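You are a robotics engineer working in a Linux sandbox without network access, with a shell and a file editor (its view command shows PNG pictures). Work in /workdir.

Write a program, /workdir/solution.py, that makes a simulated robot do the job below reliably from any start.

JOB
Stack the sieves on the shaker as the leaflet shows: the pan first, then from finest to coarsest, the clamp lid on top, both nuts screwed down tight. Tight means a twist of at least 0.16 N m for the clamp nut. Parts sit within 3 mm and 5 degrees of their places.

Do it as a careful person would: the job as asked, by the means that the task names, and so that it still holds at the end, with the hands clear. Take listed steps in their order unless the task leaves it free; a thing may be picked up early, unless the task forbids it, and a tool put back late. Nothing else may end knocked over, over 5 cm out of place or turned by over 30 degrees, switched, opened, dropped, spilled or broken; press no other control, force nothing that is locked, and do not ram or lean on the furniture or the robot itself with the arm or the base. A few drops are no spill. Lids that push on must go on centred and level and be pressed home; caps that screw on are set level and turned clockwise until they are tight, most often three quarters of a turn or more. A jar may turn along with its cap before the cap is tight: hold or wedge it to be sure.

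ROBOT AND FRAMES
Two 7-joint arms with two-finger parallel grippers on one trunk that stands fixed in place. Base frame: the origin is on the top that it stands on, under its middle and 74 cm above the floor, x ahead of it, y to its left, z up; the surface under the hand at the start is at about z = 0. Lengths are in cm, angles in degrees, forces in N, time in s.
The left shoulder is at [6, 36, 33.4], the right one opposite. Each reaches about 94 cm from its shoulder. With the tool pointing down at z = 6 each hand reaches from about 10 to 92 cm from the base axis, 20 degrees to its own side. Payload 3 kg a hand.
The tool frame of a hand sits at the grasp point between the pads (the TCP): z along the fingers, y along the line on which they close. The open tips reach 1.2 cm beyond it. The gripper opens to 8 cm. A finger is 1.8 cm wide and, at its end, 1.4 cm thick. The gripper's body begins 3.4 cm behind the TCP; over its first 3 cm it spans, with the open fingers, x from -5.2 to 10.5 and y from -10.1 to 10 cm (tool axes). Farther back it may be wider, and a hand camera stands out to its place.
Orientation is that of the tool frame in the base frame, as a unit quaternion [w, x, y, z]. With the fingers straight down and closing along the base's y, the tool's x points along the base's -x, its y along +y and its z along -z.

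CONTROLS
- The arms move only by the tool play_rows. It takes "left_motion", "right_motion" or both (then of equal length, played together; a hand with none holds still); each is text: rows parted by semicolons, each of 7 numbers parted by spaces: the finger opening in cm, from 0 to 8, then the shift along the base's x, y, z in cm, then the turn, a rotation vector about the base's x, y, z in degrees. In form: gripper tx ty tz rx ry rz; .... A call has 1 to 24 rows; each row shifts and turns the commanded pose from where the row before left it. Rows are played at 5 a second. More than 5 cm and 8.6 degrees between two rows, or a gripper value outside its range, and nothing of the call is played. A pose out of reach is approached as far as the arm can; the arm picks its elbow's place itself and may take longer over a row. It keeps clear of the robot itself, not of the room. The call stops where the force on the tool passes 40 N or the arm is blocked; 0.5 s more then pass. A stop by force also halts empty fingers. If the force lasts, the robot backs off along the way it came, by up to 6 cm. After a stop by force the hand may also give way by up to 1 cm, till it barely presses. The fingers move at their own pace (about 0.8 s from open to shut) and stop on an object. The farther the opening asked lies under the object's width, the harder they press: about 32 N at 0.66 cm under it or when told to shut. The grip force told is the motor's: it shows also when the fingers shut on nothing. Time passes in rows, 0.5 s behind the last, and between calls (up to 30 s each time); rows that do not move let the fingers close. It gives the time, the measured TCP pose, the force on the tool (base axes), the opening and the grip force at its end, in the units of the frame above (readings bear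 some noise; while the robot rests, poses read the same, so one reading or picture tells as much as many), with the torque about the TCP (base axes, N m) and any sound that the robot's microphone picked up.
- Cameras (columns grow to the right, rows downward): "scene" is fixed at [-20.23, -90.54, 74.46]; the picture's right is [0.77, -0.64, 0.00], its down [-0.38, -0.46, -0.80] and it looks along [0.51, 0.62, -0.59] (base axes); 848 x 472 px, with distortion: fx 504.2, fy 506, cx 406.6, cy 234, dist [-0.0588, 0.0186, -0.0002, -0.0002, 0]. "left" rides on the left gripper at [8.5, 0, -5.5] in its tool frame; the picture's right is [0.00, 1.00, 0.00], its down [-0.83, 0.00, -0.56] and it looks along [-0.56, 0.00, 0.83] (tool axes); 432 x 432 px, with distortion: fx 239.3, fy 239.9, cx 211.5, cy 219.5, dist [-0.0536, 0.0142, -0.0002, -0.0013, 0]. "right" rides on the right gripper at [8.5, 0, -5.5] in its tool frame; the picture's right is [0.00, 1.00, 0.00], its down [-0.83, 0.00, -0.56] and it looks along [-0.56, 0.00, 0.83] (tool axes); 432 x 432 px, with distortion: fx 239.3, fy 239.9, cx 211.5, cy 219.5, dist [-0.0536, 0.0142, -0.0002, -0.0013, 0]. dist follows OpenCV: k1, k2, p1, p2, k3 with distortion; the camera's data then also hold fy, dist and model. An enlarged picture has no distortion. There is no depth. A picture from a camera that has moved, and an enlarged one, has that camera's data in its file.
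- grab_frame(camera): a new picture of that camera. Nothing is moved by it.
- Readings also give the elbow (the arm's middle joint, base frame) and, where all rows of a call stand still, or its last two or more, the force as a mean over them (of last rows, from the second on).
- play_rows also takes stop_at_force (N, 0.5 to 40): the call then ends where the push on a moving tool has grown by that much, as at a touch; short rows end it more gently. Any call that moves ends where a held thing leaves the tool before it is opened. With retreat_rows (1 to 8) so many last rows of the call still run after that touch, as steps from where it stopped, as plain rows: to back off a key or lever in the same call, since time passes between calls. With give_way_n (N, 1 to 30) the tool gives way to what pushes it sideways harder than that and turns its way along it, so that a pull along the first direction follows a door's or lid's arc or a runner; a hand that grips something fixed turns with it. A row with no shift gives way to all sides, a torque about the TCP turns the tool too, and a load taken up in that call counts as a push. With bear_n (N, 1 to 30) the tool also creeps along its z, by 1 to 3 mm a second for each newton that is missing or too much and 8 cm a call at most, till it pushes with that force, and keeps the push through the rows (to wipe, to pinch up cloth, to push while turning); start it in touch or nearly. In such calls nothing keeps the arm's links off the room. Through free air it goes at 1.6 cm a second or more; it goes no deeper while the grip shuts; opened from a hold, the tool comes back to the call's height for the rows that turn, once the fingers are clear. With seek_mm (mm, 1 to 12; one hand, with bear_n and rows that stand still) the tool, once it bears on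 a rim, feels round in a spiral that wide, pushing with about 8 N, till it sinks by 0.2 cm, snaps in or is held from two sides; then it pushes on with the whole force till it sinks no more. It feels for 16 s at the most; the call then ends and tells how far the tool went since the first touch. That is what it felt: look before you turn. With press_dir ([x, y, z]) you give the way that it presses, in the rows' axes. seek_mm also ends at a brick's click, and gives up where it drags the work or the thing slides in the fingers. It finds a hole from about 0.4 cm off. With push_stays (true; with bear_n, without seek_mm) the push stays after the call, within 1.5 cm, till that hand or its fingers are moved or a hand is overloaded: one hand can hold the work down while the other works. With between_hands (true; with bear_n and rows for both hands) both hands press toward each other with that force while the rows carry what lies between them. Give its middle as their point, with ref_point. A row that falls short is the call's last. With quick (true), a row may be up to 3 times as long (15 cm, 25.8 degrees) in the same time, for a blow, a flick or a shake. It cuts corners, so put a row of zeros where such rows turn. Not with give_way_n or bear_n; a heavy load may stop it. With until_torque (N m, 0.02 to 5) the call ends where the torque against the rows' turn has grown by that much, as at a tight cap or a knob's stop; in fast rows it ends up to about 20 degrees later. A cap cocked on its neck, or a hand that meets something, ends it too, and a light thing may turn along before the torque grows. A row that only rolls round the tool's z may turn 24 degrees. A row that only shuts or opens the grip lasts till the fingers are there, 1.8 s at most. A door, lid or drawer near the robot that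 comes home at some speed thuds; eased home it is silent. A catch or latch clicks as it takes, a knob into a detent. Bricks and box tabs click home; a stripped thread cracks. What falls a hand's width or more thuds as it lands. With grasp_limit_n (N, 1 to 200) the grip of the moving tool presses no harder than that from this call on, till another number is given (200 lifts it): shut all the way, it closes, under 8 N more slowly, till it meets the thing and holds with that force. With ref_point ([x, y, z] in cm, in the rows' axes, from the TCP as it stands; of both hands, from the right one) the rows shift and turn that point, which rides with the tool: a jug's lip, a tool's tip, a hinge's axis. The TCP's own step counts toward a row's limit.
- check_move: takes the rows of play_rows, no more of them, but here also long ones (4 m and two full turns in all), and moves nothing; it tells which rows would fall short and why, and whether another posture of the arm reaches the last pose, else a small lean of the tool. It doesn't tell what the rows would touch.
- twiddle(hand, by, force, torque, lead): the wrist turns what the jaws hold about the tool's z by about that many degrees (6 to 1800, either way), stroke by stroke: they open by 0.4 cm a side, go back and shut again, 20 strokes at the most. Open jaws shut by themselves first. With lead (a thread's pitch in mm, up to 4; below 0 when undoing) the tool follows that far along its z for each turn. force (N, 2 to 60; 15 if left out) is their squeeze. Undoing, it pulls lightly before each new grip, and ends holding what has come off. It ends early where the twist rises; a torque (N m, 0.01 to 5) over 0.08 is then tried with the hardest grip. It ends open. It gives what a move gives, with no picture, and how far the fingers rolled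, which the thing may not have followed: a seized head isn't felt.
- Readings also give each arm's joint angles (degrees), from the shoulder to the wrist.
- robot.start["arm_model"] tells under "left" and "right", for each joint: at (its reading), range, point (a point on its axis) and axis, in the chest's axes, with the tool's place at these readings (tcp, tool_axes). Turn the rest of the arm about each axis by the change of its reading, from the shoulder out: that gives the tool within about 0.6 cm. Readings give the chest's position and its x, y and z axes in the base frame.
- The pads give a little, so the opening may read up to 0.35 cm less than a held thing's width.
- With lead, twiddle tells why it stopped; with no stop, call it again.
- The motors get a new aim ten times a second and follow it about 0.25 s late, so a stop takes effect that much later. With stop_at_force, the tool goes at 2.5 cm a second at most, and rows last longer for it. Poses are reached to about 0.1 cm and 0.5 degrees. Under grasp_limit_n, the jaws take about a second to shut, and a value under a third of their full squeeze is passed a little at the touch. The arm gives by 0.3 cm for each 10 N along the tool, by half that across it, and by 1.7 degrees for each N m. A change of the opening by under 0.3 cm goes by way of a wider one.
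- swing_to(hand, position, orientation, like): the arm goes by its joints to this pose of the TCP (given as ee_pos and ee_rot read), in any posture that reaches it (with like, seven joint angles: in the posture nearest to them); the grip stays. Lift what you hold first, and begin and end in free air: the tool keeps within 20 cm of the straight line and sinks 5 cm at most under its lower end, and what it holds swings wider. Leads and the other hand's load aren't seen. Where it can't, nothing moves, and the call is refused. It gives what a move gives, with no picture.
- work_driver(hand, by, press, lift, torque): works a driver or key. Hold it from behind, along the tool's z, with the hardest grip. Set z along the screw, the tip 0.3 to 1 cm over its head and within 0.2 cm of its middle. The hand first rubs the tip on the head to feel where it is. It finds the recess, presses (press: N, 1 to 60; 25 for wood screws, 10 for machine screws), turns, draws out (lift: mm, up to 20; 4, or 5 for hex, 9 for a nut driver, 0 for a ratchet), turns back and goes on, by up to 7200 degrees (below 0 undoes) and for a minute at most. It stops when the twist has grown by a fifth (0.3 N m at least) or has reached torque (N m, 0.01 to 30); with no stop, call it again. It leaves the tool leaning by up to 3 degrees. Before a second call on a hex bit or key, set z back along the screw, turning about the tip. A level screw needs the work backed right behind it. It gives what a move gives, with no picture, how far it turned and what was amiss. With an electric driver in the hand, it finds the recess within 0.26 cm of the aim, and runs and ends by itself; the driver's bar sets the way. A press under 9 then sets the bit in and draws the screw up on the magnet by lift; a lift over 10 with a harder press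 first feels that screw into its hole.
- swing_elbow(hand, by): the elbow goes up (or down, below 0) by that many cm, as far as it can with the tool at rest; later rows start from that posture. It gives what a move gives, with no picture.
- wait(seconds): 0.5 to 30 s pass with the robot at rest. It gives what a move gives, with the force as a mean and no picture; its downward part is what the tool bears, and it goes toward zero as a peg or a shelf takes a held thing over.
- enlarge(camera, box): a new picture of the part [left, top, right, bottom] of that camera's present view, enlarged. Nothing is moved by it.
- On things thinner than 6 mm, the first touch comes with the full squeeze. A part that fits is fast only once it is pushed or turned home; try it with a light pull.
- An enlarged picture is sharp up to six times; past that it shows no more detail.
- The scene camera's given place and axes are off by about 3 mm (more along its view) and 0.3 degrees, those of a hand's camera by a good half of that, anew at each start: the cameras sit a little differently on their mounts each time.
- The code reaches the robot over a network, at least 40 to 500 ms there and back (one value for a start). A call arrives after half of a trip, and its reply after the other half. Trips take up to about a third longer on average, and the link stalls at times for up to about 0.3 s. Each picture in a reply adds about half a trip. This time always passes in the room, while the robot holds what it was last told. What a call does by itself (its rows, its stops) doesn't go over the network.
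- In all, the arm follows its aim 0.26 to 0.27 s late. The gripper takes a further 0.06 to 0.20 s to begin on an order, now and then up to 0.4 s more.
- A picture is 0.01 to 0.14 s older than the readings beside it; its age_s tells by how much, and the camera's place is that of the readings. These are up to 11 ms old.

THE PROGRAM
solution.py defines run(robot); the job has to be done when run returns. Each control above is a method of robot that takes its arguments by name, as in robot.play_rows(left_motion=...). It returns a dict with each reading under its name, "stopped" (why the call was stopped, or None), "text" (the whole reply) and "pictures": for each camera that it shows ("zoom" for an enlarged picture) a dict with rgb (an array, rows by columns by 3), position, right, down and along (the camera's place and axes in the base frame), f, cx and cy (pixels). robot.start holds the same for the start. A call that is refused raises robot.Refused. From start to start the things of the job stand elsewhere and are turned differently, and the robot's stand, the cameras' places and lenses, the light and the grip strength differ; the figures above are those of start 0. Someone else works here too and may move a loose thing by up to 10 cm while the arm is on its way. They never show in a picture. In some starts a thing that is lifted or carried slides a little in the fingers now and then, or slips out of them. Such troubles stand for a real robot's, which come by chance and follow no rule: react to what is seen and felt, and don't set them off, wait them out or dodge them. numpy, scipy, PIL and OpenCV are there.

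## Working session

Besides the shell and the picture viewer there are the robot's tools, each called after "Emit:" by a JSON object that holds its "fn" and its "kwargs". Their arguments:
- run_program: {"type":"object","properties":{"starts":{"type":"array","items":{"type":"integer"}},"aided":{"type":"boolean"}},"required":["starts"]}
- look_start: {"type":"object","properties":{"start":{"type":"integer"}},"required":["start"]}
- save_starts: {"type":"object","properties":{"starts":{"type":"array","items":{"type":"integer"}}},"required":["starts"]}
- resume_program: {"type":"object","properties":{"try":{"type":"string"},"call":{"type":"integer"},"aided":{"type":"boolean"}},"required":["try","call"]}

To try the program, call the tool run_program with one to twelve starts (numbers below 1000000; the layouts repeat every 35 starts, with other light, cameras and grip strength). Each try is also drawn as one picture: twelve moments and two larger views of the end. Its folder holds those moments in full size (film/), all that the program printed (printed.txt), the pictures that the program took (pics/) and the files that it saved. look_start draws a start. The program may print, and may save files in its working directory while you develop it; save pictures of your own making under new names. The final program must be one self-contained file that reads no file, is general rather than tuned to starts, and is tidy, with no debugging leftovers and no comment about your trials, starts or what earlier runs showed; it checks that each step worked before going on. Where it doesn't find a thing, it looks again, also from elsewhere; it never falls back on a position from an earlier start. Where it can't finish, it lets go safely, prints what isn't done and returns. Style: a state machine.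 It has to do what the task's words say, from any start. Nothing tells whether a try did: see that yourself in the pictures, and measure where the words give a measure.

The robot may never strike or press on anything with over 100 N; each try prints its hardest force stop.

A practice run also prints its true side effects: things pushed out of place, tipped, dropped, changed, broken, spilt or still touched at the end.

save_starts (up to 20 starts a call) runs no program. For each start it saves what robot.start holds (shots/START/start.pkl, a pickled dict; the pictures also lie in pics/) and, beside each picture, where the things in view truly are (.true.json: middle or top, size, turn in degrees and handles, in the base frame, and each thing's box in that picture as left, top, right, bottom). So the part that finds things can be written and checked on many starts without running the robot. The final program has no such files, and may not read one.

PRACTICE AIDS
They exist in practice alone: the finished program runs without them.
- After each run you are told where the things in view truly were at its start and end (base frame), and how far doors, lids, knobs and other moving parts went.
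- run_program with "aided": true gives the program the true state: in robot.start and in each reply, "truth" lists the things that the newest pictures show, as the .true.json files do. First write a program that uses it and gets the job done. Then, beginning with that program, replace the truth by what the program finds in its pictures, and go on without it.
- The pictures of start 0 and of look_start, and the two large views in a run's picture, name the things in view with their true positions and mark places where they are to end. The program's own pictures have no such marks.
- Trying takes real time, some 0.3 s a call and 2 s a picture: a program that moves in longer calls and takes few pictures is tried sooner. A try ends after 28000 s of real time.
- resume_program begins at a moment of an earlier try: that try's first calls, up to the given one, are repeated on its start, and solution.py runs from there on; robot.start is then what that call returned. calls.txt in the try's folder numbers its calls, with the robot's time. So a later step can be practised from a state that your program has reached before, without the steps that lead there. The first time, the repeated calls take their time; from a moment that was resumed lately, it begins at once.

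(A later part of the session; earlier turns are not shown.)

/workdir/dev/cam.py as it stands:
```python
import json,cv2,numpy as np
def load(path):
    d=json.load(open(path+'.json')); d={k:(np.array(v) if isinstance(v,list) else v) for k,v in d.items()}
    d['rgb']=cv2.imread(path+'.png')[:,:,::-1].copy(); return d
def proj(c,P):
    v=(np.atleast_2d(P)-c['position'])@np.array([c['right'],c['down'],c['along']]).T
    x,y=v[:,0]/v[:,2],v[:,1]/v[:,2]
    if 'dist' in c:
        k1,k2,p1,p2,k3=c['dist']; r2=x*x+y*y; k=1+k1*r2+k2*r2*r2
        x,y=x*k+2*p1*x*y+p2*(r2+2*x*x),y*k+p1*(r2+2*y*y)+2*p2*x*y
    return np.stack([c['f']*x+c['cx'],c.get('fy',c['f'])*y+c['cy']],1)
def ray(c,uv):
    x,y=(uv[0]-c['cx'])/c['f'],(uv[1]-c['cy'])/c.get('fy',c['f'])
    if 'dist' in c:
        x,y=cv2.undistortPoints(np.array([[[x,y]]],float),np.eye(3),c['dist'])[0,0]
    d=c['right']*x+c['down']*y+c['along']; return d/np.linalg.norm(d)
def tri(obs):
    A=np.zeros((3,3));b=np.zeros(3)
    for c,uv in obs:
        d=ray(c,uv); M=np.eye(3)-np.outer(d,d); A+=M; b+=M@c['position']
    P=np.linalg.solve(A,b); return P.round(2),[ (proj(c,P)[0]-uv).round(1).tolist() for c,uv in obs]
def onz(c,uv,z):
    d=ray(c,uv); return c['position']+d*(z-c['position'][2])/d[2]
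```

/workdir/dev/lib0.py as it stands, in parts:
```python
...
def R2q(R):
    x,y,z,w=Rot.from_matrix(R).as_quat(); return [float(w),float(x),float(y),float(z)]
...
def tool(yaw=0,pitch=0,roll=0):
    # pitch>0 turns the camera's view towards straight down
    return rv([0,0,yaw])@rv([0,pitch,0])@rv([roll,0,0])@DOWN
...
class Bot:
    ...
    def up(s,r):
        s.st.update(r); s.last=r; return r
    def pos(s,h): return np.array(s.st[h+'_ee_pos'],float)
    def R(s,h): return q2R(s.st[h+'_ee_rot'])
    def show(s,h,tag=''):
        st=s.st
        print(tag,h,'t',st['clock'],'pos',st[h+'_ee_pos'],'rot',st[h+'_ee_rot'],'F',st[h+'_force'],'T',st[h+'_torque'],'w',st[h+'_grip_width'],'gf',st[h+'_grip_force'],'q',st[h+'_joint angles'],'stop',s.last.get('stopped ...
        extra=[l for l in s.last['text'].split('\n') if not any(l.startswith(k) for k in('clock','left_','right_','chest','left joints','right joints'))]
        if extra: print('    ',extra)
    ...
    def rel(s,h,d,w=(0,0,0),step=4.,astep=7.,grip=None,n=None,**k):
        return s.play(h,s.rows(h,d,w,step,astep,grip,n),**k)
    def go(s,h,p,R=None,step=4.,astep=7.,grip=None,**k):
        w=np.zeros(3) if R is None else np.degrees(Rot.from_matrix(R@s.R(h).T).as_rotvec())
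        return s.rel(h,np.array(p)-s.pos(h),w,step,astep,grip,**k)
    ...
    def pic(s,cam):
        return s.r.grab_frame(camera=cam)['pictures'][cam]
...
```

```bash
cd /workdir/dev; cat > w.py <<'E'
from cam import *
c=load('/workdir/shots/8/pics/000_scene'); c2=load('/workdir/shots/19/pics/000_scene'); c3=load('/workdir/shots/20/pics/000_scene');c4=load('/workdir/shots/10/pics/000_scene')
print('head',tri([(c,(233,288)),(c2,(1343-848,420)),(c3,(568,400)),(c4,(310,355))]))
print('bracket tip',tri([(c,(325,304)),(c2,(1307-848,316)),(c3,(453,321)),(c4,(388,305))]))
print('pole foot',tri([(c,(327,333)),(c2,(1305-848,345)),(c3,(462,351)),(c4,(380,333))]))
print('pole top',tri([(c,(240,347)),(c3,(520,398))]))
E
python3 w.py
cat > kin.py <<'E'
import numpy as np
def rz(a):
    a=np.radians(a); c,s,o=np.cos(a),np.sin(a),np.zeros_like(a,float)
    return np.stack([c,-s,o,s,c,o,o,o,o+1],-1).reshape(*np.shape(a),3,3)
def ry(a):
    a=np.radians(a); c,s,o=np.cos(a),np.sin(a),np.zeros_like(a,float)
    return np.stack([c,o,s,o,o+1,o,-s,o,c],-1).reshape(*np.shape(a),3,3)
UP=np.array([8.25,0,31.6]);FORE=np.array([-8.25,0,38.4]);WR=np.array([-8.8,0,20.7])
LIM=np.array([[-164.0, 164.0], [-99.0, 99.0], [-164.0, 164.0], [6.0, 174.0], [-164.0, 164.0], [-33.0, 179.0], [-209.0, 119.0]])
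def wrap(a): return (a+180)%360-180
def fk(q,h):
    s=1 if h=='right' else -1; S=np.array([6,-36.*s,33.4]); q=np.asarray(q,float)
    R3=rz(s*q[...,0])@ry(q[...,1])@rz(s*q[...,2]); R4=R3@ry(q[...,3]); R6=R4@rz(s*q[...,4])@ry(q[...,5])
    E=S+R3@UP; W=E+R4@FORE
    return W+R6@WR,R6@rz(s*q[...,6]),E,W
def ik(p,R,h,q7=np.arange(-207,118,3.)):
    s=1 if h=='right' else -1; S=np.array([6,-36.*s,33.4])
    R6=R@rz(-s*q7); D=p-R6@WR-S
    u,v=np.linalg.norm(UP),np.linalg.norm(FORE)
    with np.errstate(invalid='ignore'):
        q4=np.degrees(np.arctan2(UP[0],UP[2])-np.arctan2(FORE[0],FORE[2])+np.arccos(((D*D).sum(1)-u*u-v*v)/(2*u*v)))
        w=ry(-q4)@UP+FORE; m=np.einsum('nji,nj->ni',R6,D)
        a=np.degrees(np.arctan2(-m[:,0],m[:,2])); b=np.degrees(np.arccos(w[:,2]/np.hypot(m[:,0],m[:,2])))
    out=[]
    for q6 in(a+b,a-b):
        q6=(q6+107)%360-107
        R5=R6@ry(-q6); n=np.einsum('nji,nj->ni',R5,D); t5=np.degrees(np.arctan2(-n[:,1]/w[:,0],n[:,0]/w[:,0]))
        R3=R5@rz(-t5)@ry(-q4)
        t2=np.degrees(np.arccos(np.clip(R3[:,2,2],-1,1))); t1=np.degrees(np.arctan2(R3[:,1,2],R3[:,0,2])); t3=np.degrees(np.arctan2(R3[:,2,1],-R3[:,2,0]))
        out+= [np.stack([s*t1,t2,s*t3,q4,s*t5,q6,q7],1),np.stack([s*wrap(t1+180),-t2,s*wrap(t3+180),q4,s*t5,q6,q7],1)]
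    q=np.vstack(out); return q[((q>LIM[:,0])&(q<LIM[:,1])).all(1)]
if __name__=='__main__':
    np.set_printoptions(precision=1,suppress=True,linewidth=150)
    print(fk([39.3, 4.9, 5.1, 101.2, -0.4, 73.9, 44.4],'left')[0],fk([-18.8, -23.1, -2.2, 126.7, -0.9, 76.4, -20.6],'right')[0])
    D=np.diag([-1.,1,-1])
    for r in (20,22,25,28,32):
      for z in(2.8,12,22):
        p=np.array([6+r,36,z]); q=ik(p,rz(np.array(-45.))@D,'left'); 
        if not len(q): print(r,z,'none'); continue
        P,_,E,W=fk(q,'left'); assert np.abs(P-p).max()<1e-6
        mar=np.minimum(q-LIM[:,0],LIM[:,1]-q).min(1)
        o=np.argsort(-np.minimum(mar,15)-0.1*E[:,2])[0]
        print(r,z,len(q),q[o],'E',E[o],'W',W[o],mar[o].round(1))
E
python3 kin.py
```

```text
head (array([-12.4 ,   0.54,  91.34]), [[-8.8, 1.3], [15.5, -9.5], [-9.8, 4.0], [1.5, 9.1]])
bracket tip (array([ 6.01,  0.43, 14.96]), [[0.1, -2.1], [2.2, -5.2], [-0.9, 3.8], [-1.0, 4.2]])
pole foot (array([-0.45,  0.27, 12.5 ]), [[-1.8, -1.1], [2.1, -5.2], [-1.1, 1.5], [0.1, 5.6]])
pole top (array([-13.33,   2.09,  73.33]), [[8.8, -14.3], [-2.0, 16.5]])
[48.2 -5.1 40.8] [ 46.3 -51.8  44. ]
20 2.8 74 [   5.6   16.5    6.5  160.5  149.8   -3.6 -183. ] E [22.7 33.4 61.4] W [32.5 30.1 23.5] 13.5
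20 12 64 [-100.2   11.4  110.4  162.8  152.5  -23.6 -189. ] E [13.  40.7 64.9] W [33.1 30.8 32.7] 9.4
20 22 none
22 2.8 96 [   2.2   17.4   11.7  158.9  139.3   -5.3 -171. ] E [23.1 33.7 61.2] W [33.2 28.9 23.5] 15.1
22 12 64 [ -86.9   10.5   95.8  158.9  154.   -24.4 -192. ] E [14.5 40.5 64.6] W [35.4 31.2 32.7] 8.6
22 22 none
25 2.8 150 [  -8.8   18.9   25.   158.8  116.7   -8.8 -147. ] E [23.6 35.2 60.9] W [32.8 27.4 23.5] 15.2
25 12 52 [ -66.4   10.9   74.1  153.2  155.2  -25.8 -195. ] E [16.6 40.3 64. ] W [38.6 31.6 32.7] 7.2
25 22 16 [ 121.2   96.  -113.6  171.6   67.5   99.3  -96. ] E [-4.   4.9 33.4] W [25.5 29.2 42.7] 2.4
28 2.8 139 [ -20.2   23.9   33.3  151.8  120.9  -15.  -156. ] E [25.5 38.4 59.5] W [37.2 27.8 23.5] 18.0
28 12 72 [ -49.9   12.6   56.7  147.4  156.8  -27.5 -198. ] E [18.6 40.2 63.3] W [41.8 32.  32.7] 5.5
28 22 61 [ 116.9   89.3 -112.   167.    68.4   94.2  -96. ] E [-1.5  4.4 36.9] W [28.5 29.2 42.7] 7.0
32 2.8 133 [-118.3  -23.9  136.8  158.8   78.5   16.4 -102. ] E [19.6 22.6 59.9] W [33.2 28.6 23.5] 15.2
32 12 97 [-110.4   62.5   91.4  163.3  -80.2   64.1    6. ] E [ 4.  65.1 48.2] W [32.5 42.8 32.7] 10.7
32 22 67 [ 110.7   83.4 -109.4  160.6   69.5   90.1  -96. ] E [ 2.3  4.2 39.8] W [32.5 29.2 42.7] 13.4
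```

```bash
cd /workdir; cat > dev/e4.py <<'E'
def run(robot):
    np.set_printoptions(precision=1,suppress=True,linewidth=150)
    b=Bot(robot)
    def J(h): return np.array(b.st[h+'_joint angles'])
    def swing(h,q):
        p,R,_,_=fk(q,h); t=b.st['clock']; q0=J(h)
        try: b.up(robot.swing_to(hand=h,position=[float(x) for x in p],orientation=R2q(R),like=[float(x) for x in q]))
        except robot.Refused as e: print('REFUSED',e); return
        print('want',np.array(q),p.round(2),'dq',np.array(q)-q0,'dt %.1f'%(b.st['clock']-t)); b.show(h)
    def best(h,p,R,near=None):
        q=ik(np.array(p,float),R,h); _,_,E,W=fk(q,h); mar=np.minimum(q-LIM[:,0],LIM[:,1]-q).min(1)
        c=-np.minimum(mar,12)-0.3*E[:,2]+(0 if near is None else .02*np.abs(q-near).max(1))
        return q[np.argmin(c)]
    swing('left',best('left',[35,55,35],tool(60),J('left')))
    q=J('left')+[0,0,0,0,0,0,-40]; swing('left',q)
    q=J('left')+[20,0,0,0,0,0,0]; swing('left',q)
    q=J('left')+[-20,0,0,0,0,0,0]; swing('left',q)
    q=J('left')+[0,0,0,0,90,0,0]; swing('left',q)
    q=best('left',[21.8,55.1,11],tool(140),J('left')); swing('left',q)
    b.pic('left'); b.pic('scene')
    b.up(robot.wait(seconds=2)); b.show('left','w')
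    b.go('left',[21.8,55.1,11],tool(140),grip=3); b.show('left')
    b.go('left',[21.8,55.1,6],tool(140),step=2); b.show('left')
    b.go('left',[21.8,55.1,2.8],tool(140),stop_at_force=5); b.show('left')
    b.rel('left',[0,0,0],grip=0); b.show('left')
    b.rel('left',[0,0,8],step=2); b.show('left')
    swing('left',best('left',[35,55,35],tool(90),J('left')))
    b.pic('left')
    swing('left',best('left',[30,15,35],tool(90),J('left')))
    swing('right',[0,-30,0,60,0,150,0])
    b.pic('scene')
    swing('right',[30,-20,0,130,0,70,0])
E
cat dev/lib0.py <(sed '/__main__/,$d' dev/kin.py) dev/e4.py > solution.py
```

```text
(no output)
```

Emit:
{"fn": "run_program", "kwargs": {"starts": [1], "aided": true}}

```text
start 1: the program ran to its end; ended at 31 s after 20 calls; force stops 0; side effects: sieve is still touched; picture: runs/008_start1/film.png
truly, at the start (base frame, cm): sieve pan middle [22.6, -5.8, 1.9], turned -95.0 degrees; finest sieve middle [18.5, 51.1, 1.9], turned -80.0 degrees; fine sieve middle [37.6, -12.4, 1.9], turned -55.0 degrees; coarse sieve middle [18.4, 23.3, 1.9], turned -46.0 degrees; coarsest sieve middle [20.9, -24.9, 1.9], turned 92.0 degrees; clamp lid middle [36.5, 47.0, 2.1], turned -90.0 degrees; clamp nut middle [47.6, 1.3, 1.0], turned -125.0 degrees; clamp nut middle [51.3, -26.2, 1.0], turned 109.0 degrees; leaflet middle [67.1, 14.3, 13.3], turned -91.0 degrees
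truly, at the end (base frame, cm): sieve pan middle [22.6, -5.8, 1.9], turned -95.0 degrees; finest sieve middle [18.5, 51.4, 10.2], turned -80.0 degrees; fine sieve middle [37.6, -12.4, 1.9], turned -55.0 degrees; coarse sieve middle [18.4, 23.3, 1.9], turned -46.0 degrees; coarsest sieve middle [20.9, -24.9, 1.9], turned 92.0 degrees; clamp lid middle [36.5, 47.0, 2.1], turned -90.0 degrees; clamp nut middle [47.6, 1.3, 1.0], turned -125.0 degrees; clamp nut middle [51.3, -26.2, 1.0], turned 109.0 degrees
-0.8, -0.2] T [0.0, 0.02, 0.0] w 8.0 gf 0.0 q [-16.3, -38.9, -14.8, 151.0, -10.0, 67.2, -4.3] stop None
want [-16.3 -38.9 -14.8 151.   80.   67.2  -4.3] [46.9 42.9 49.4] dq [ 0.  0.  0.  0. 90.  0.  0.] dt 2.9
 left t 10.9 pos [46.94, 42.89, 49.45] rot [0.161, -0.392, 0.649, -0.632] F [0.2, 0.5, -0.5] T [-0.02, 0.02, 0.0] w 8.0 gf 0.1 q [-15.6, -39.2, -15.2, 151.2, 80.0, 66.5, -4.3] stop None
want [-108.1   10.8   65.4  153.6  155.   -23.9  -60. ] [21.8 55.1 11. ] dq [-92.5  50.   80.6   2.4  75.  -90.4 -55.7] dt 3.8
 left t 14.7 pos [21.81, 55.1, 11.0] rot [0.0, 0.94, -0.342, 0.002] F [-0.4, -1.1, 0.1] T [-0.03, 0.01, -0.01] w 8.0 gf 0.0 q [-107.9, 10.5, 64.8, 153.5, 156.2, -23.6, -61.6] stop None
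w left t 17.6 pos [21.82, 55.12, 11.0] rot [0.0, 0.94, -0.342, 0.002] F [-0.3, -0.6, -0.5] T [0.03, 0.04, 0.03] w 8.0 gf 0.0 q [-107.9, 10.5, 64.7, 153.5, 156.1, -23.6, -61.5] stop None
 left t 18.9 pos [21.82, 55.12, 11.09] rot [-0.002, 0.94, -0.342, -0.003] F [0.1, -0.1, -0.1] T [0.02, 0.04, -0.01] w 3.0 gf 0.1 q [-107.0, 10.2, 64.4, 153.6, 155.8, -23.8, -60.6] stop None
 left t 20.1 pos [21.92, 54.89, 5.75] rot [0.002, 0.94, -0.342, 0.001] F [0.1, 0.0, -0.5] T [0.01, -0.01, -0.03] w 3.0 gf 0.1 q [-80.3, 17.2, 42.5, 155.9, 134.8, -16.0, -34.9] stop None
 left t 21.9 pos [21.88, 55.3, 2.75] rot [0.001, 0.94, -0.342, 0.001] F [0.9, -0.1, 0.1] T [-0.03, -0.01, 0.0] w 3.0 gf 0.0 q [-59.6, 19.7, 23.5, 156.5, 125.3, -9.3, -22.9] stop None
 left t 23.1 pos [21.88, 55.29, 2.74] rot [0.002, 0.94, -0.342, 0.0] F [-2.0, 0.8, 2.2] T [-0.1, -0.07, -0.06] w 0.41 gf 40.5 q [-59.7, 19.8, 23.7, 156.4, 125.3, -9.5, -22.9] stop None
 left t 24.6 pos [21.65, 55.28, 11.02] rot [0.001, 0.939, -0.343, 0.001] F [0.3, 0.5, -1.2] T [0.05, -0.04, -0.02] w 0.41 gf 41.0 q [-113.7, 12.9, 71.8, 154.2, 149.8, -24.7, -54.5] stop None
REFUSED it found no way there; nothing moved
REFUSED it found no way there; nothing moved
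want [  0 -30   0  60   0 150   0] [ 18.2 -36.   81.6] dq [ -3.3  -1.6  -4.5 -77.6  -2.3  79.1  -6.6] dt 3.3
 right t 27.9 pos [18.18, -36.01, 81.54] rot [0.001, 0.0, 1.0, 0.002] F [-0.5, 0.3, 0.5] T [0.02, -0.02, 0.0] w 8.0 gf 0.1 q [2.1, -30.2, -0.6, 60.3, -0.3, 149.8, 1.3] stop None
want [ 30 -20   0 130   0  70   0] [ 44.7 -13.7  39.8] dq [ 27.9  10.2   0.6  69.7   0.3 -79.8  -1.3] dt 3.0
 right t 30.9 pos [44.69, -13.66, 39.82] rot [-0.001, -0.257, 0.966, -0.003] F [0.4, -0.5, -0.4] T [0.0, 0.01, 0.01] w 8.0 gf 0.0 q [29.4, -19.9, 0.6, 129.8, -0.1, 70.2, 0.2] stop None
```

```bash
cd /workdir; cat runs/008*/printed.txt | sed 's/ F \[.*\] w / w /'
```

```text
want [-15.9 -38.8 -15.4 150.8 -10.4  67.3  36. ] [35. 55. 35.] dq [-40.  -34.9 -20.3  41.3 -10.8  -7.1   7.1] dt 2.7
 left t 2.7 pos [35.03, 54.87, 34.98] rot [0.001, -0.499, 0.867, 0.0] w 8.0 gf 0.1 q [-15.2, -39.0, -15.8, 150.9, -10.8, 67.3, 36.3] stop None
want [-15.2 -39.  -15.8 150.9 -10.8  67.3  -3.7] [35.  54.9 35. ] dq [  0.   0.   0.   0.   0.   0. -40.] dt 2.6
 left t 5.3 pos [35.03, 54.87, 34.96] rot [0.0, -0.171, 0.985, -0.001] w 8.0 gf 0.0 q [-15.4, -38.9, -15.7, 150.9, -10.5, 67.3, -4.0] stop None
want [  4.6 -38.9 -15.7 150.9 -10.5  67.3  -4. ] [39.7 43.8 34.9] dq [20.  0.  0.  0.  0.  0.  0.] dt 1.3
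 left t 6.6 pos [39.72, 43.72, 34.95] rot [0.001, 0.002, 1.0, 0.0] w 8.0 gf 0.0 q [3.8, -38.9, -14.9, 151.0, -10.1, 67.2, -4.2] stop None
want [-16.2 -38.9 -14.9 151.  -10.1  67.2  -4.2] [35.  54.8 35. ] dq [-20.   0.   0.   0.   0.   0.   0.] dt 1.4
 left t 8.0 pos [34.99, 54.77, 34.93] rot [0.0, -0.172, 0.985, 0.0] w 8.0 gf 0.0 q [-16.3, -38.9, -14.8, 151.0, -10.0, 67.2, -4.3] stop None
want [-16.3 -38.9 -14.8 151.   80.   67.2  -4.3] [46.9 42.9 49.4] dq [ 0.  0.  0.  0. 90.  0.  0.] dt 2.9
 left t 10.9 pos [46.94, 42.89, 49.45] rot [0.161, -0.392, 0.649, -0.632] w 8.0 gf 0.1 q [-15.6, -39.2, -15.2, 151.2, 80.0, 66.5, -4.3] stop None
want [-108.1   10.8   65.4  153.6  155.   -23.9  -60. ] [21.8 55.1 11. ] dq [-92.5  50.   80.6   2.4  75.  -90.4 -55.7] dt 3.8
 left t 14.7 pos [21.81, 55.1, 11.0] rot [0.0, 0.94, -0.342, 0.002] w 8.0 gf 0.0 q [-107.9, 10.5, 64.8, 153.5, 156.2, -23.6, -61.6] stop None
w left t 17.6 pos [21.82, 55.12, 11.0] rot [0.0, 0.94, -0.342, 0.002] w 8.0 gf 0.0 q [-107.9, 10.5, 64.7, 153.5, 156.1, -23.6, -61.5] stop None
 left t 18.9 pos [21.82, 55.12, 11.09] rot [-0.002, 0.94, -0.342, -0.003] w 3.0 gf 0.1 q [-107.0, 10.2, 64.4, 153.6, 155.8, -23.8, -60.6] stop None
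 left t 20.1 pos [21.92, 54.89, 5.75] rot [0.002, 0.94, -0.342, 0.001] w 3.0 gf 0.1 q [-80.3, 17.2, 42.5, 155.9, 134.8, -16.0, -34.9] stop None
 left t 21.9 pos [21.88, 55.3, 2.75] rot [0.001, 0.94, -0.342, 0.001] w 3.0 gf 0.0 q [-59.6, 19.7, 23.5, 156.5, 125.3, -9.3, -22.9] stop None
 left t 23.1 pos [21.88, 55.29, 2.74] rot [0.002, 0.94, -0.342, 0.0] w 0.41 gf 40.5 q [-59.7, 19.8, 23.7, 156.4, 125.3, -9.5, -22.9] stop None
 left t 24.6 pos [21.65, 55.28, 11.02] rot [0.001, 0.939, -0.343, 0.001] w 0.41 gf 41.0 q [-113.7, 12.9, 71.8, 154.2, 149.8, -24.7, -54.5] stop None
REFUSED it found no way there; nothing moved
REFUSED it found no way there; nothing moved
want [  0 -30   0  60   0 150   0] [ 18.2 -36.   81.6] dq [ -3.3  -1.6  -4.5 -77.6  -2.3  79.1  -6.6] dt 3.3
 right t 27.9 pos [18.18, -36.01, 81.54] rot [0.001, 0.0, 1.0, 0.002] w 8.0 gf 0.1 q [2.1, -30.2, -0.6, 60.3, -0.3, 149.8, 1.3] stop None
want [ 30 -20   0 130   0  70   0] [ 44.7 -13.7  39.8] dq [ 27.9  10.2   0.6  69.7   0.3 -79.8  -1.3] dt 3.0
 right t 30.9 pos [44.69, -13.66, 39.82] rot [-0.001, -0.257, 0.966, -0.003] w 8.0 gf 0.0 q [29.4, -19.9, 0.6, 129.8, -0.1, 70.2, 0.2] stop None
```

```bash
cd /workdir; cat runs/008*/calls.txt | tr '\n' ';'; cat > dev/e5.py <<'E'
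def run(robot):
    np.set_printoptions(precision=1,suppress=True,linewidth=150)
    b=Bot(robot); b.grip['left']=0
    def J(h): return np.array(b.st[h+'_joint angles'])
    def swing(h,q):
        p,R,_,_=fk(q,h); t=b.st['clock']; q0=J(h)
        path=q0+np.linspace(0,1,21)[:,None]*(np.array(q)-q0); P,RR,_,_=fk(path,h)
        print('leg dq',np.array(q)-q0,'tilt',np.degrees(np.arccos(-RR[::4,2,2].clip(-1,1))),'z',P[::4,2],'r',np.hypot(P[::4,0]-6,P[::4,1]-36))
        try: b.up(robot.swing_to(hand=h,position=[float(x) for x in p],orientation=R2q(R),like=[float(x) for x in q]))
        except robot.Refused as e: print('REFUSED',e); return False
        print('  want',np.array(q),p.round(2),'dt %.1f'%(b.st['clock']-t),'got',J(h),b.pos(h)); return True
    def best(h,p,R,near=None):
        q=ik(np.array(p,float),R,h); _,_,E,W=fk(q,h); mar=np.minimum(q-LIM[:,0],LIM[:,1]-q).min(1)
        c=-np.minimum(mar,12)-0.3*E[:,2]+(0 if near is None else .02*np.abs(q-near).max(1))
        return q[np.argmin(c)]
    g=best('left',[35,55,35],tool(90),J('left')); q0=J('left')
    swing('left',g)
    g=np.array([-15,-38,-15,150,-10,67,70.])
    if not swing('left',g):
      for k in (.25,.5,.75,1): swing('left',q0+k*(g-q0))
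    swing('left',J('left')+[0,0,0,0,60,0,0])
    swing('left',J('left')+[0,0,0,0,60,0,0])
    swing('left',J('left')+[0,0,0,0,-120,0,0])
    swing('left',J('left')+[0,0,0,0,0,0,-120])
    swing('left',J('left')+[0,0,0,0,0,0,-120])
    swing('left',J('left')+[0,0,0,0,0,0,240])
    swing('left',J('left')+[70,0,0,0,0,0,0])
    b.pic('left')
E
cat dev/lib0.py <(sed '/__main__/,$d' dev/kin.py) dev/e5.py > solution.py
```

```text
1 2.7 s swing_to;2 5.3 s swing_to;3 6.6 s swing_to;4 8.0 s swing_to;5 10.9 s swing_to;6 14.7 s swing_to;7 14.8 s grab_frame;8 14.9 s grab_frame;9 17.6 s wait;10 18.9 s play_rows;11 20.1 s play_rows;12 21.9 s play_rows;13 23.1 s play_rows;14 24.6 s play_rows;15 24.8 s grab_frame;16 27.9 s swing_to;17 28.1 s grab_frame;18 30.9 s swing_to;
```

Emit:
{"fn": "resume_program", "kwargs": {"try": "runs/008_start1", "call": 14, "aided": true}}

```text
start 1: the program ran to its end; ended at 45 s after 14 calls; force stops 0; side effects: sieve is still touched; picture: runs/009_start1/film.png
truly, at the start (base frame, cm): sieve pan middle [22.6, -5.8, 1.9], turned -95.0 degrees; finest sieve middle [18.5, 51.1, 1.9], turned -80.0 degrees; fine sieve middle [37.6, -12.4, 1.9], turned -55.0 degrees; coarse sieve middle [18.4, 23.3, 1.9], turned -46.0 degrees; coarsest sieve middle [20.9, -24.9, 1.9], turned 92.0 degrees; clamp lid middle [36.5, 47.0, 2.1], turned -90.0 degrees; clamp nut middle [47.6, 1.3, 1.0], turned -125.0 degrees; clamp nut middle [51.3, -26.2, 1.0], turned 109.0 degrees; leaflet middle [67.1, 14.3, 13.3], turned -91.0 degrees
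truly, at the end (base frame, cm): sieve pan middle [22.6, -5.8, 1.9], turned -95.0 degrees; finest sieve middle [39.1, -10.9, 37.6], turned -4.0 degrees; fine sieve middle [37.6, -12.4, 1.9], turned -55.0 degrees; coarse sieve middle [18.4, 23.3, 1.9], turned -46.0 degrees; coarsest sieve middle [20.9, -24.9, 1.9], turned 92.0 degrees; clamp lid middle [36.5, 47.0, 2.1], turned -90.0 degrees; clamp nut middle [47.6, 1.3, 1.0], turned -125.0 degrees; clamp nut middle [51.3, -26.2, 1.0], turned 109.0 degrees; leaflet middle [67.1, 14.3, 13.3], turned -91.0 degrees
 31.3 37.5 42.5 45.7 46.9]
REFUSED it found no way there; nothing moved
leg dq [  74.3  -38.3  -65.5   -3.2 -119.5   68.9   92.8] tilt [ 0.1 17.5 29.1 33.5 30.7 22.1] z [11.  11.9 16.4 22.1 27.4 31.4] r [24.8 34.5 42.5 46.5 46.4 43.1]
REFUSED it found no way there; nothing moved
leg dq [  99.1  -51.1  -87.3   -4.3 -159.3   91.9  123.7] tilt [ 0.1 22.1 32.8 30.7 18.2  0.4] z [11.  13.1 20.2 27.4 32.4 35.3] r [24.8 37.5 45.7 46.4 41.5 35.2]
REFUSED it found no way there; nothing moved
leg dq [ 0.  0.  0.  0. 60.  0.  0.] tilt [ 0.1  5.1 10.1 15.  19.8 24.4] z [11.  11.2 11.7 12.4 13.4 14.6] r [24.8 23.2 22.6 23.3 24.9 27.4]
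  want [-114.1   13.1   72.3  154.3  209.3  -24.9  -53.7] [32.4 43.1 14.6] dt 2.7 got [-119.8   30.9   93.3  153.1  161.6  -23.5    4.3] [32.4 43.  14.6]
leg dq [ 0.  0.  0.  0. 60.  0.  0.] tilt [24.4 28.8 33.5 38.3 42.9 47.4] z [14.6 16.  17.8 19.8 21.9 24.2] r [27.3 27.5 28.5 30.2 32.3 34.8]
  want [-119.8   30.9   93.3  153.1  221.6  -23.5    4.3] [40.6 32.7 24.2] dt 2.5 got [-113.7   49.1  106.6  149.6  162.3  -20.6   74.6] [40.6 32.7 24.2]
leg dq [   0.    0.    0.    0. -120.    0.    0.] tilt [47.4 43.  42.8 47.  54.1 62.4] z [24.2 21.8 21.7 24.  28.2 33.6] r [34.8 36.9 41.  46.1 50.9 54.2]
  want [-113.7   49.1  106.6  149.6   42.3  -20.6   74.6] [58.2 50.7 33.6] dt 4.5 got [-113.8   49.3  106.3  150.    40.6  -20.8   75.9] [58.2 50.7 33.6]
leg dq [   0.    0.    0.    0.    0.    0. -120.] tilt [62.7 62.7 62.7 62.7 62.7 62.7] z [33.6 33.6 33.6 33.6 33.6 33.6] r [54.2 54.2 54.2 54.2 54.2 54.2]
  want [-113.8   49.3  106.3  150.    40.6  -20.8  -44.1] [58.2 50.7 33.6] dt 4.1 got [-114.3   48.7  105.9  150.6   37.4  -20.4  -40.6] [58.2 50.6 33.6]
leg dq [   0.    0.    0.    0.    0.    0. -120.] tilt [62.8 62.8 62.8 62.8 62.8 62.8] z [33.6 33.6 33.6 33.6 33.6 33.6] r [54.2 54.2 54.2 54.2 54.2 54.2]
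  want [-114.3   48.7  105.9  150.6   37.4  -20.4 -160.6] [58.2 50.6 33.6] dt 3.7 got [-115.    47.1  105.3  151.3   32.3  -20.  -155.2] [58.2 50.6 33.6]
leg dq [  0.   0.   0.   0.   0.   0. 240.] tilt [62.6 62.6 62.6 62.6 62.6 62.6] z [33.6 33.6 33.6 33.6 33.6 33.6] r [54.2 54.2 54.2 54.2 54.2 54.2]
REFUSED it found no way there; nothing moved
leg dq [70.  0.  0.  0.  0.  0.  0.] tilt [62.6 62.6 62.6 62.6 62.6 62.6] z [33.6 33.6 33.6 33.6 33.6 33.6] r [54.2 54.2 54.2 54.2 54.2 54.2]
  want [ -45.    47.1  105.3  151.3   32.3  -20.  -155.2] [37.6 -8.  33.6] dt 2.9 got [ -46.    44.6  103.9  152.4   22.9  -19.5 -145.9] [37.5 -8.1 33.6]
```

```bash
cd /workdir; cat $(ls -d runs/* | tail -1)/printed.txt
```

```text
leg dq [  70.   -51.   -62.6   -3.4 -142.8   91.6  104.7] tilt [ 0.1 21.7 32.7 31.2 18.9  0. ] z [11.  12.9 19.1 25.5 30.5 35. ] r [24.8 36.8 44.8 46.1 41.8 34.7]
REFUSED it found no way there; nothing moved
leg dq [  99.1  -51.1  -87.3   -4.3 -159.3   91.9  123.7] tilt [ 0.1 22.1 32.8 30.7 18.2  0.4] z [11.  13.1 20.2 27.4 32.4 35.3] r [24.8 37.5 45.7 46.4 41.5 35.2]
REFUSED it found no way there; nothing moved
leg dq [ 24.8 -12.8 -21.8  -1.1 -39.8  23.   30.9] tilt [ 0.1  6.3 12.2 17.5 22.1 26. ] z [11.  10.8 11.1 11.9 13.1 14.6] r [24.8 28.  31.3 34.5 37.5 40.2]
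REFUSED it found no way there; nothing moved
leg dq [ 49.5 -25.6 -43.6  -2.2 -79.7  46.   61.9] tilt [ 0.1 12.2 22.1 29.1 32.8 33.3] z [11.  11.1 13.1 16.4 20.2 24. ] r [24.8 31.3 37.5 42.5 45.7 46.9]
REFUSED it found no way there; nothing moved
leg dq [  74.3  -38.3  -65.5   -3.2 -119.5   68.9   92.8] tilt [ 0.1 17.5 29.1 33.5 30.7 22.1] z [11.  11.9 16.4 22.1 27.4 31.4] r [24.8 34.5 42.5 46.5 46.4 43.1]
REFUSED it found no way there; nothing moved
leg dq [  99.1  -51.1  -87.3   -4.3 -159.3   91.9  123.7] tilt [ 0.1 22.1 32.8 30.7 18.2  0.4] z [11.  13.1 20.2 27.4 32.4 35.3] r [24.8 37.5 45.7 46.4 41.5 35.2]
REFUSED it found no way there; nothing moved
leg dq [ 0.  0.  0.  0. 60.  0.  0.] tilt [ 0.1  5.1 10.1 15.  19.8 24.4] z [11.  11.2 11.7 12.4 13.4 14.6] r [24.8 23.2 22.6 23.3 24.9 27.4]
  want [-114.1   13.1   72.3  154.3  209.3  -24.9  -53.7] [32.4 43.1 14.6] dt 2.7 got [-119.8   30.9   93.3  153.1  161.6  -23.5    4.3] [32.4 43.  14.6]
leg dq [ 0.  0.  0.  0. 60.  0.  0.] tilt [24.4 28.8 33.5 38.3 42.9 47.4] z [14.6 16.  17.8 19.8 21.9 24.2] r [27.3 27.5 28.5 30.2 32.3 34.8]
  want [-119.8   30.9   93.3  153.1  221.6  -23.5    4.3] [40.6 32.7 24.2] dt 2.5 got [-113.7   49.1  106.6  149.6  162.3  -20.6   74.6] [40.6 32.7 24.2]
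leg dq [   0.    0.    0.    0. -120.    0.    0.] tilt [47.4 43.  42.8 47.  54.1 62.4] z [24.2 21.8 21.7 24.  28.2 33.6] r [34.8 36.9 41.  46.1 50.9 54.2]
  want [-113.7   49.1  106.6  149.6   42.3  -20.6   74.6] [58.2 50.7 33.6] dt 4.5 got [-113.8   49.3  106.3  150.    40.6  -20.8   75.9] [58.2 50.7 33.6]
leg dq [   0.    0.    0.    0.    0.    0. -120.] tilt [62.7 62.7 62.7 62.7 62.7 62.7] z [33.6 33.6 33.6 33.6 33.6 33.6] r [54.2 54.2 54.2 54.2 54.2 54.2]
  want [-113.8   49.3  106.3  150.    40.6  -20.8  -44.1] [58.2 50.7 33.6] dt 4.1 got [-114.3   48.7  105.9  150.6   37.4  -20.4  -40.6] [58.2 50.6 33.6]
leg dq [   0.    0.    0.    0.    0.    0. -120.] tilt [62.8 62.8 62.8 62.8 62.8 62.8] z [33.6 33.6 33.6 33.6 33.6 33.6] r [54.2 54.2 54.2 54.2 54.2 54.2]
  want [-114.3   48.7  105.9  150.6   37.4  -20.4 -160.6] [58.2 50.6 33.6] dt 3.7 got [-115.    47.1  105.3  151.3   32.3  -20.  -155.2] [58.2 50.6 33.6]
leg dq [  0.   0.   0.   0.   0.   0. 240.] tilt [62.6 62.6 62.6 62.6 62.6 62.6] z [33.6 33.6 33.6 33.6 33.6 33.6] r [54.2 54.2 54.2 54.2 54.2 54.2]
REFUSED it found no way there; nothing moved
leg dq [70.  0.  0.  0.  0.  0.  0.] tilt [62.6 62.6 62.6 62.6 62.6 62.6] z [33.6 33.6 33.6 33.6 33.6 33.6] r [54.2 54.2 54.2 54.2 54.2 54.2]
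  want [ -45.    47.1  105.3  151.3   32.3  -20.  -155.2] [37.6 -8.  33.6] dt 2.9 got [ -46.    44.6  103.9  152.4   22.9  -19.5 -145.9] [37.5 -8.1 33.6]
```

```bash
cd /workdir; cat > dev/e5.py <<'E'
def run(robot):
    np.set_printoptions(precision=1,suppress=True,linewidth=170)
    b=Bot(robot); b.grip['left']=0
    def J(h): return np.array(b.st[h+'_joint angles'])
    def swing(h,q,like=True):
        p,R,_,_=fk(q,h); t=b.st['clock']; q0=J(h)
        path=q0+np.linspace(0,1,21)[:,None]*(np.array(q)-q0); P,RR,_,_=fk(path,h)
        s='dq %s tilt %s z %s '%(np.array(q)-q0,np.degrees(np.arccos(-RR[::10,2,2].clip(-1,1))),P[::10,2])
        try: b.up(robot.swing_to(hand=h,position=[float(x) for x in p],orientation=R2q(R),**({'like':[float(x) for x in q]} if like else {})))
        except robot.Refused as e: print(s,'REFUSED',str(e)[:20]); return False
        print(s,'dt %.1f'%(b.st['clock']-t),'err',J(h)-q); return True
    q0=J('left'); print(q0, b.st['left_grip_width'])
    g=np.array([-15,-38,-15,150,-10,67,70.])
    for k in (.06,.12,.18,.25,.5,1):
        if swing('left',q0+k*(g-q0)):
            if not swing('left',q0): return
    for d in ([0,-10,0,0,0,0,0],[0,0,0,0,0,20,0],[0,0,0,0,0,35,0],[0,0,0,0,-40,0,0],[0,0,0,-20,0,0,0],[0,0,0,-40,0,0,0],[0,0,0,-40,0,-5,0]):
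        if swing('left',q0+d):
            if not swing('left',q0): return
    swing('left',g,False)
E
cat dev/lib0.py <(sed '/__main__/,$d' dev/kin.py) dev/e5.py > solution.py
```

```text
(no output)
```

Emit:
{"fn": "resume_program", "kwargs": {"try": "runs/008_start1", "call": 14, "aided": true}}

```text
start 1: the program ran to its end; ended at 55 s after 24 calls; force stops 0; side effects: sieve is still touched; picture: runs/010_start1/film.png
truly, at the start (base frame, cm): sieve pan middle [22.6, -5.8, 1.9], turned -95.0 degrees; finest sieve middle [18.5, 51.1, 1.9], turned -80.0 degrees; fine sieve middle [37.6, -12.4, 1.9], turned -55.0 degrees; coarse sieve middle [18.4, 23.3, 1.9], turned -46.0 degrees; coarsest sieve middle [20.9, -24.9, 1.9], turned 92.0 degrees; clamp lid middle [36.5, 47.0, 2.1], turned -90.0 degrees; clamp nut middle [47.6, 1.3, 1.0], turned -125.0 degrees; clamp nut middle [51.3, -26.2, 1.0], turned 109.0 degrees; leaflet middle [67.1, 14.3, 13.3], turned -91.0 degrees
truly, at the end (base frame, cm): sieve pan middle [22.6, -5.8, 1.9], turned -95.0 degrees; finest sieve middle [18.4, 51.4, 10.2], turned -79.0 degrees; fine sieve middle [37.6, -12.4, 1.9], turned -55.0 degrees; coarse sieve middle [18.4, 23.3, 1.9], turned -46.0 degrees; coarsest sieve middle [20.9, -24.9, 1.9], turned 92.0 degrees; clamp lid middle [36.5, 47.0, 2.1], turned -90.0 degrees; clamp nut middle [47.6, 1.3, 1.0], turned -125.0 degrees; clamp nut middle [51.3, -26.2, 1.0], turned 109.0 degrees
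-0.1  0.1]
dq [-18.4   9.3  16.1   0.8  28.7 -16.4 -22.4] tilt [20.4 11.1  0.1] z [12.6 11.  11. ]  dt 1.6 err [-0.7  0.1  0.9  0.1 -0.3 -0.1  0.4]
dq [ 25.5 -12.9 -22.7  -1.2 -39.5  23.1  30.5] tilt [ 0.1 14.9 26. ] z [11.1 11.4 14.6]  REFUSED it found no way ther
dq [ 50.2 -25.6 -44.6  -2.2 -79.3  46.1  61.4] tilt [ 0.1 25.9 33.3] z [11.1 14.6 24. ]  REFUSED it found no way ther
dq [  99.8  -51.2  -88.2   -4.4 -159.    92.   123.3] tilt [ 0.1 33.1  0.4] z [11.1 23.9 35.3]  REFUSED it found no way ther
dq [  0.7 -10.1  -0.9  -0.1   0.3   0.1  -0.4] tilt [0.1 4.9 9.9] z [11.1 12.1 13.3]  dt 1.4 err [-1.9  0.3  2.2  0.  -0.9 -0.4  0.9]
dq [ 1.9  9.7 -2.2  0.   0.9  0.4 -0.9] tilt [10.1  5.   0.1] z [13.4 12.2 11. ]  dt 1.1 err [-0.7  0.3  0.9  0.1 -0.5 -0.2  0.5]
dq [ 0.7 -0.3 -0.9 -0.1  0.5 20.2 -0.5] tilt [ 0.2  9.9 19.9] z [11.1  9.8  9.3]  dt 1.2 err [ 0.   0.1  0.5  0.2 -1.9 -0.1  2.3]
dq [  0.   -0.1  -0.5  -0.2   1.9 -19.9  -2.3] tilt [19.8  9.9  0.1] z [ 9.2  9.8 11. ]  dt 1.3 err [-1.8  0.7  2.4  0.4 -2.1 -0.4  2.5]
dq [ 1.8 -0.7 -2.4 -0.4  2.1 35.4 -2.5] tilt [ 0.1 17.4 34.9] z [11.1  9.4  9.7]  dt 1.6 err [ 0.4 -0.1 -0.3 -0.1  0.  -0.1  0. ]
dq [ -0.4   0.1   0.3   0.1   0.  -34.9   0. ] tilt [34.8 17.4  0.1] z [ 9.7  9.4 11. ]  dt 1.8 err [-0.5 -0.1  0.5  0.1  0.   0.2  0. ]
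dq [  0.5   0.1  -0.5  -0.1 -40.   -0.2   0. ] tilt [ 0.1  8.3 16.4] z [11.1 11.5 12.7]  dt 1.7 err [ 1.  -0.6 -1.  -0.2  1.1  0.5 -0.7]
dq [-1.   0.6  1.   0.2 38.9 -0.5  0.7] tilt [16.4  8.3  0.1] z [12.7 11.5 11. ]  dt 1.7 err [-0.3  0.1  0.3 -0.1 -0.2 -0.2  0.1]
dq [  0.3  -0.1  -0.3 -19.9   0.2   0.2  -0.1] tilt [ 0.1  9.7 19.4] z [11.1 14.2 18.8]  dt 1.4 err [-0.9  0.4  1.4  0.3 -1.8  0.   1.7]
dq [ 0.9 -0.4 -1.4 19.7  1.8  0.  -1.7] tilt [19.6  9.8  0.1] z [18.8 14.2 11. ]  dt 1.3 err [-1.   0.5  1.3  0.2 -1.2 -0.4  1.3]
dq [  1.   -0.5  -1.3 -40.2   1.2   0.4  -1.3] tilt [ 0.3 19.3 38.9] z [11.1 18.8 31.7]  dt 2.0 err [-0.9  0.8  1.4 -0.1 -1.4 -0.5  1.1]
dq [ 0.9 -0.8 -1.4 40.1  1.4  0.5 -1.1] tilt [38.8 19.4  0.1] z [31.8 18.8 11. ]  dt 2.1 err [-1.3  0.5  1.5  0.1 -0.7 -0.3  0.8]
dq [  1.3  -0.5  -1.5 -40.1   0.7  -4.7  -0.8] tilt [ 0.3 17.2 34.4] z [11.1 18.9 31.4]  dt 1.9 err [-0.3  0.3  0.7  0.1 -1.1 -0.2  1.2]
dq [ 0.3 -0.3 -0.7 39.9  1.1  5.2 -1.2] tilt [34.4 17.2  0.1] z [31.4 18.9 11. ]  dt 2.1 err [-0.4 -0.1  0.6  0.2 -0.5  0.1  0.8]
dq [  99.5  -51.   -87.9   -4.5 -158.8   91.8  122.9] tilt [ 0.1 33.1  0.4] z [11.1 24.  35.3]  REFUSED it found no way ther
```

Emit:
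{"fn": "resume_program", "kwargs": {"try": "runs/008_start1", "call": 10, "aided": true}}

```text
start 1: the program ran to its end; ended at 71 s after 27 calls; force stops 0; side effects: none; picture: runs/011_start1/film.png
truly, at the start (base frame, cm): sieve pan middle [22.6, -5.8, 1.9], turned -95.0 degrees; finest sieve middle [18.5, 51.1, 1.9], turned -80.0 degrees; fine sieve middle [37.6, -12.4, 1.9], turned -55.0 degrees; coarse sieve middle [18.4, 23.3, 1.9], turned -46.0 degrees; coarsest sieve middle [20.9, -24.9, 1.9], turned 92.0 degrees; clamp lid middle [36.5, 47.0, 2.1], turned -90.0 degrees; clamp nut middle [47.6, 1.3, 1.0], turned -125.0 degrees; clamp nut middle [51.3, -26.2, 1.0], turned 109.0 degrees; leaflet middle [67.1, 14.3, 13.3], turned -91.0 degrees
truly, at the end (base frame, cm): sieve pan middle [22.6, -5.8, 1.9], turned -95.0 degrees; fine sieve middle [37.6, -12.4, 1.9], turned -55.0 degrees; coarse sieve middle [18.4, 23.3, 1.9], turned -46.0 degrees; coarsest sieve middle [20.9, -24.9, 1.9], turned 92.0 degrees; clamp lid middle [36.5, 47.0, 2.1], turned -90.0 degrees; clamp nut middle [47.6, 1.3, 1.0], turned -125.0 degrees; clamp nut middle [51.3, -26.2, 1.0], turned 109.0 degrees
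1 15.5 25.3]  dt 2.7 err [-0.9 -0.2  0.8  0.  -0.2  0.5  0.3]
dq [-45.9  24.6  39.8   1.8  82.5 -46.  -64.9] tilt [35.7 28.   0.2] z [25.4 15.6 11.1]  dt 2.7 err [ 0.  -0.5  0.1  0.1  0.6  0.2 -0.4]
dq [  93.5  -48.3  -81.2   -3.7 -165.2   90.9  129.6] tilt [ 0.4 36.   0.4] z [11.2 25.5 35.3]  dt 4.7 err [-1.1  0.2  0.9  0.   0.7 -0.1 -1. ]
dq [ -92.4   48.6   80.2    3.6  163.9  -91.  -128.2] tilt [ 0.3 35.8  0.2] z [35.3 25.2 11.1]  dt 4.6 err [-1.6 -0.1  1.6  0.2 -0.1  0.2  0.1]
dq [ 1.6 -9.9 -1.6 -0.2  0.1 -0.2 -0.1] tilt [ 0.3  5.2 10.2] z [11.1 12.3 13.7]  dt 1.1 err [-2.2 -0.2  1.7  0.   1.   0.2 -1.2]
dq [ 2.2 10.2 -1.7  0.  -1.  -0.2  1.2] tilt [10.   5.1  0.2] z [13.7 12.3 11.1]  dt 1.1 err [-0.4  0.3  0.6  0.  -0.4 -0.2  0.6]
dq [ 0.4 -0.3 -0.6  0.   0.4 20.2 -0.6] tilt [ 0.2  9.8 19.9] z [11.1  9.9  9.3]  dt 1.3 err [ 0.4 -0.6  0.3  0.3 -1.4  0.2  2.2]
dq [ -0.4   0.6  -0.3  -0.3   1.4 -20.2  -2.2] tilt [19.9  9.9  0.2] z [ 9.4  9.9 11.1]  dt 1.3 err [-1.9  0.3  2.3  0.4 -1.5  0.1  1.9]
dq [ 1.9 -0.3 -2.3 -0.4  1.5 34.9 -1.9] tilt [ 0.4 17.5 34.9] z [11.1  9.4  9.8]  dt 1.6 err [ 5.3 -2.5 -3.7  0.8 -4.   1.3  6.8]
dq [ -5.3   2.5   3.7  -0.8   4.  -36.3  -6.8] tilt [35.  17.5  0.2] z [ 9.8  9.4 11.1]  dt 1.7 err [ 0.2  0.  -0.3  0.   0.3  0.1 -0.3]
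dq [ -0.2   0.    0.3   0.  -40.3  -0.1   0.3] tilt [ 0.1  8.2 16.2] z [11.1 11.5 12.7]  dt 1.7 err [ 3.4 -0.7 -3.6 -0.7  2.6  0.6 -2.8]
dq [-3.4  0.7  3.6  0.7 37.4 -0.6  2.8] tilt [16.   8.2  0.2] z [12.7 11.5 11.1]  dt 1.8 err [-1.2 -0.2  1.   0.2  0.3  0.3 -0.7]
dq [  1.2   0.2  -1.  -20.2  -0.3  -0.3   0.7] tilt [ 0.3 10.  19.7] z [11.1 14.3 18.9]  dt 1.3 err [-0.5  0.3  1.   0.  -1.3 -0.4  1.4]
dq [ 0.5 -0.3 -1.  20.   1.3  0.4 -1.4] tilt [19.6  9.8  0.2] z [19.  14.3 11.1]  dt 1.6 err [-0.5  0.3  0.8  0.2 -0.9 -0.1  1.1]
dq [  0.5  -0.3  -0.8 -40.2   0.9   0.1  -1.1] tilt [ 0.3 19.6 39.3] z [11.  18.9 32. ]  dt 1.9 err [-1.7  0.8  2.8  0.3 -3.5 -0.5  3.4]
dq [ 1.7 -0.8 -2.8 39.7  3.5  0.5 -3.4] tilt [39.2 19.6  0.2] z [32.  18.9 11.1]  dt 2.1 err [-0.9  0.   0.7  0.2  0.   0.3  0.1]
dq [  0.9   0.   -0.7 -40.2   0.   -5.3  -0.1] tilt [ 0.2 17.5 34.7] z [11.  19.  31.6]  dt 1.9 err [-1.5  0.6  2.1  0.2 -2.1 -0.3  1.9]
dq [ 1.5 -0.6 -2.1 39.8  2.1  5.3 -1.9] tilt [34.7 17.4  0.2] z [31.6 19.  11.1]  dt 2.0 err [-1.9  0.2  2.1  0.4 -0.9  0.3  0.9]
dq [  95.4  -49.   -83.2   -4.  -163.7   90.8  128.3] tilt [ 0.3 35.2  0.4] z [11.1 25.  35.3]  dt 3.6 err [-71.8 -15.9  59.9  -2.3  45.8  11.7 -41.4]
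```

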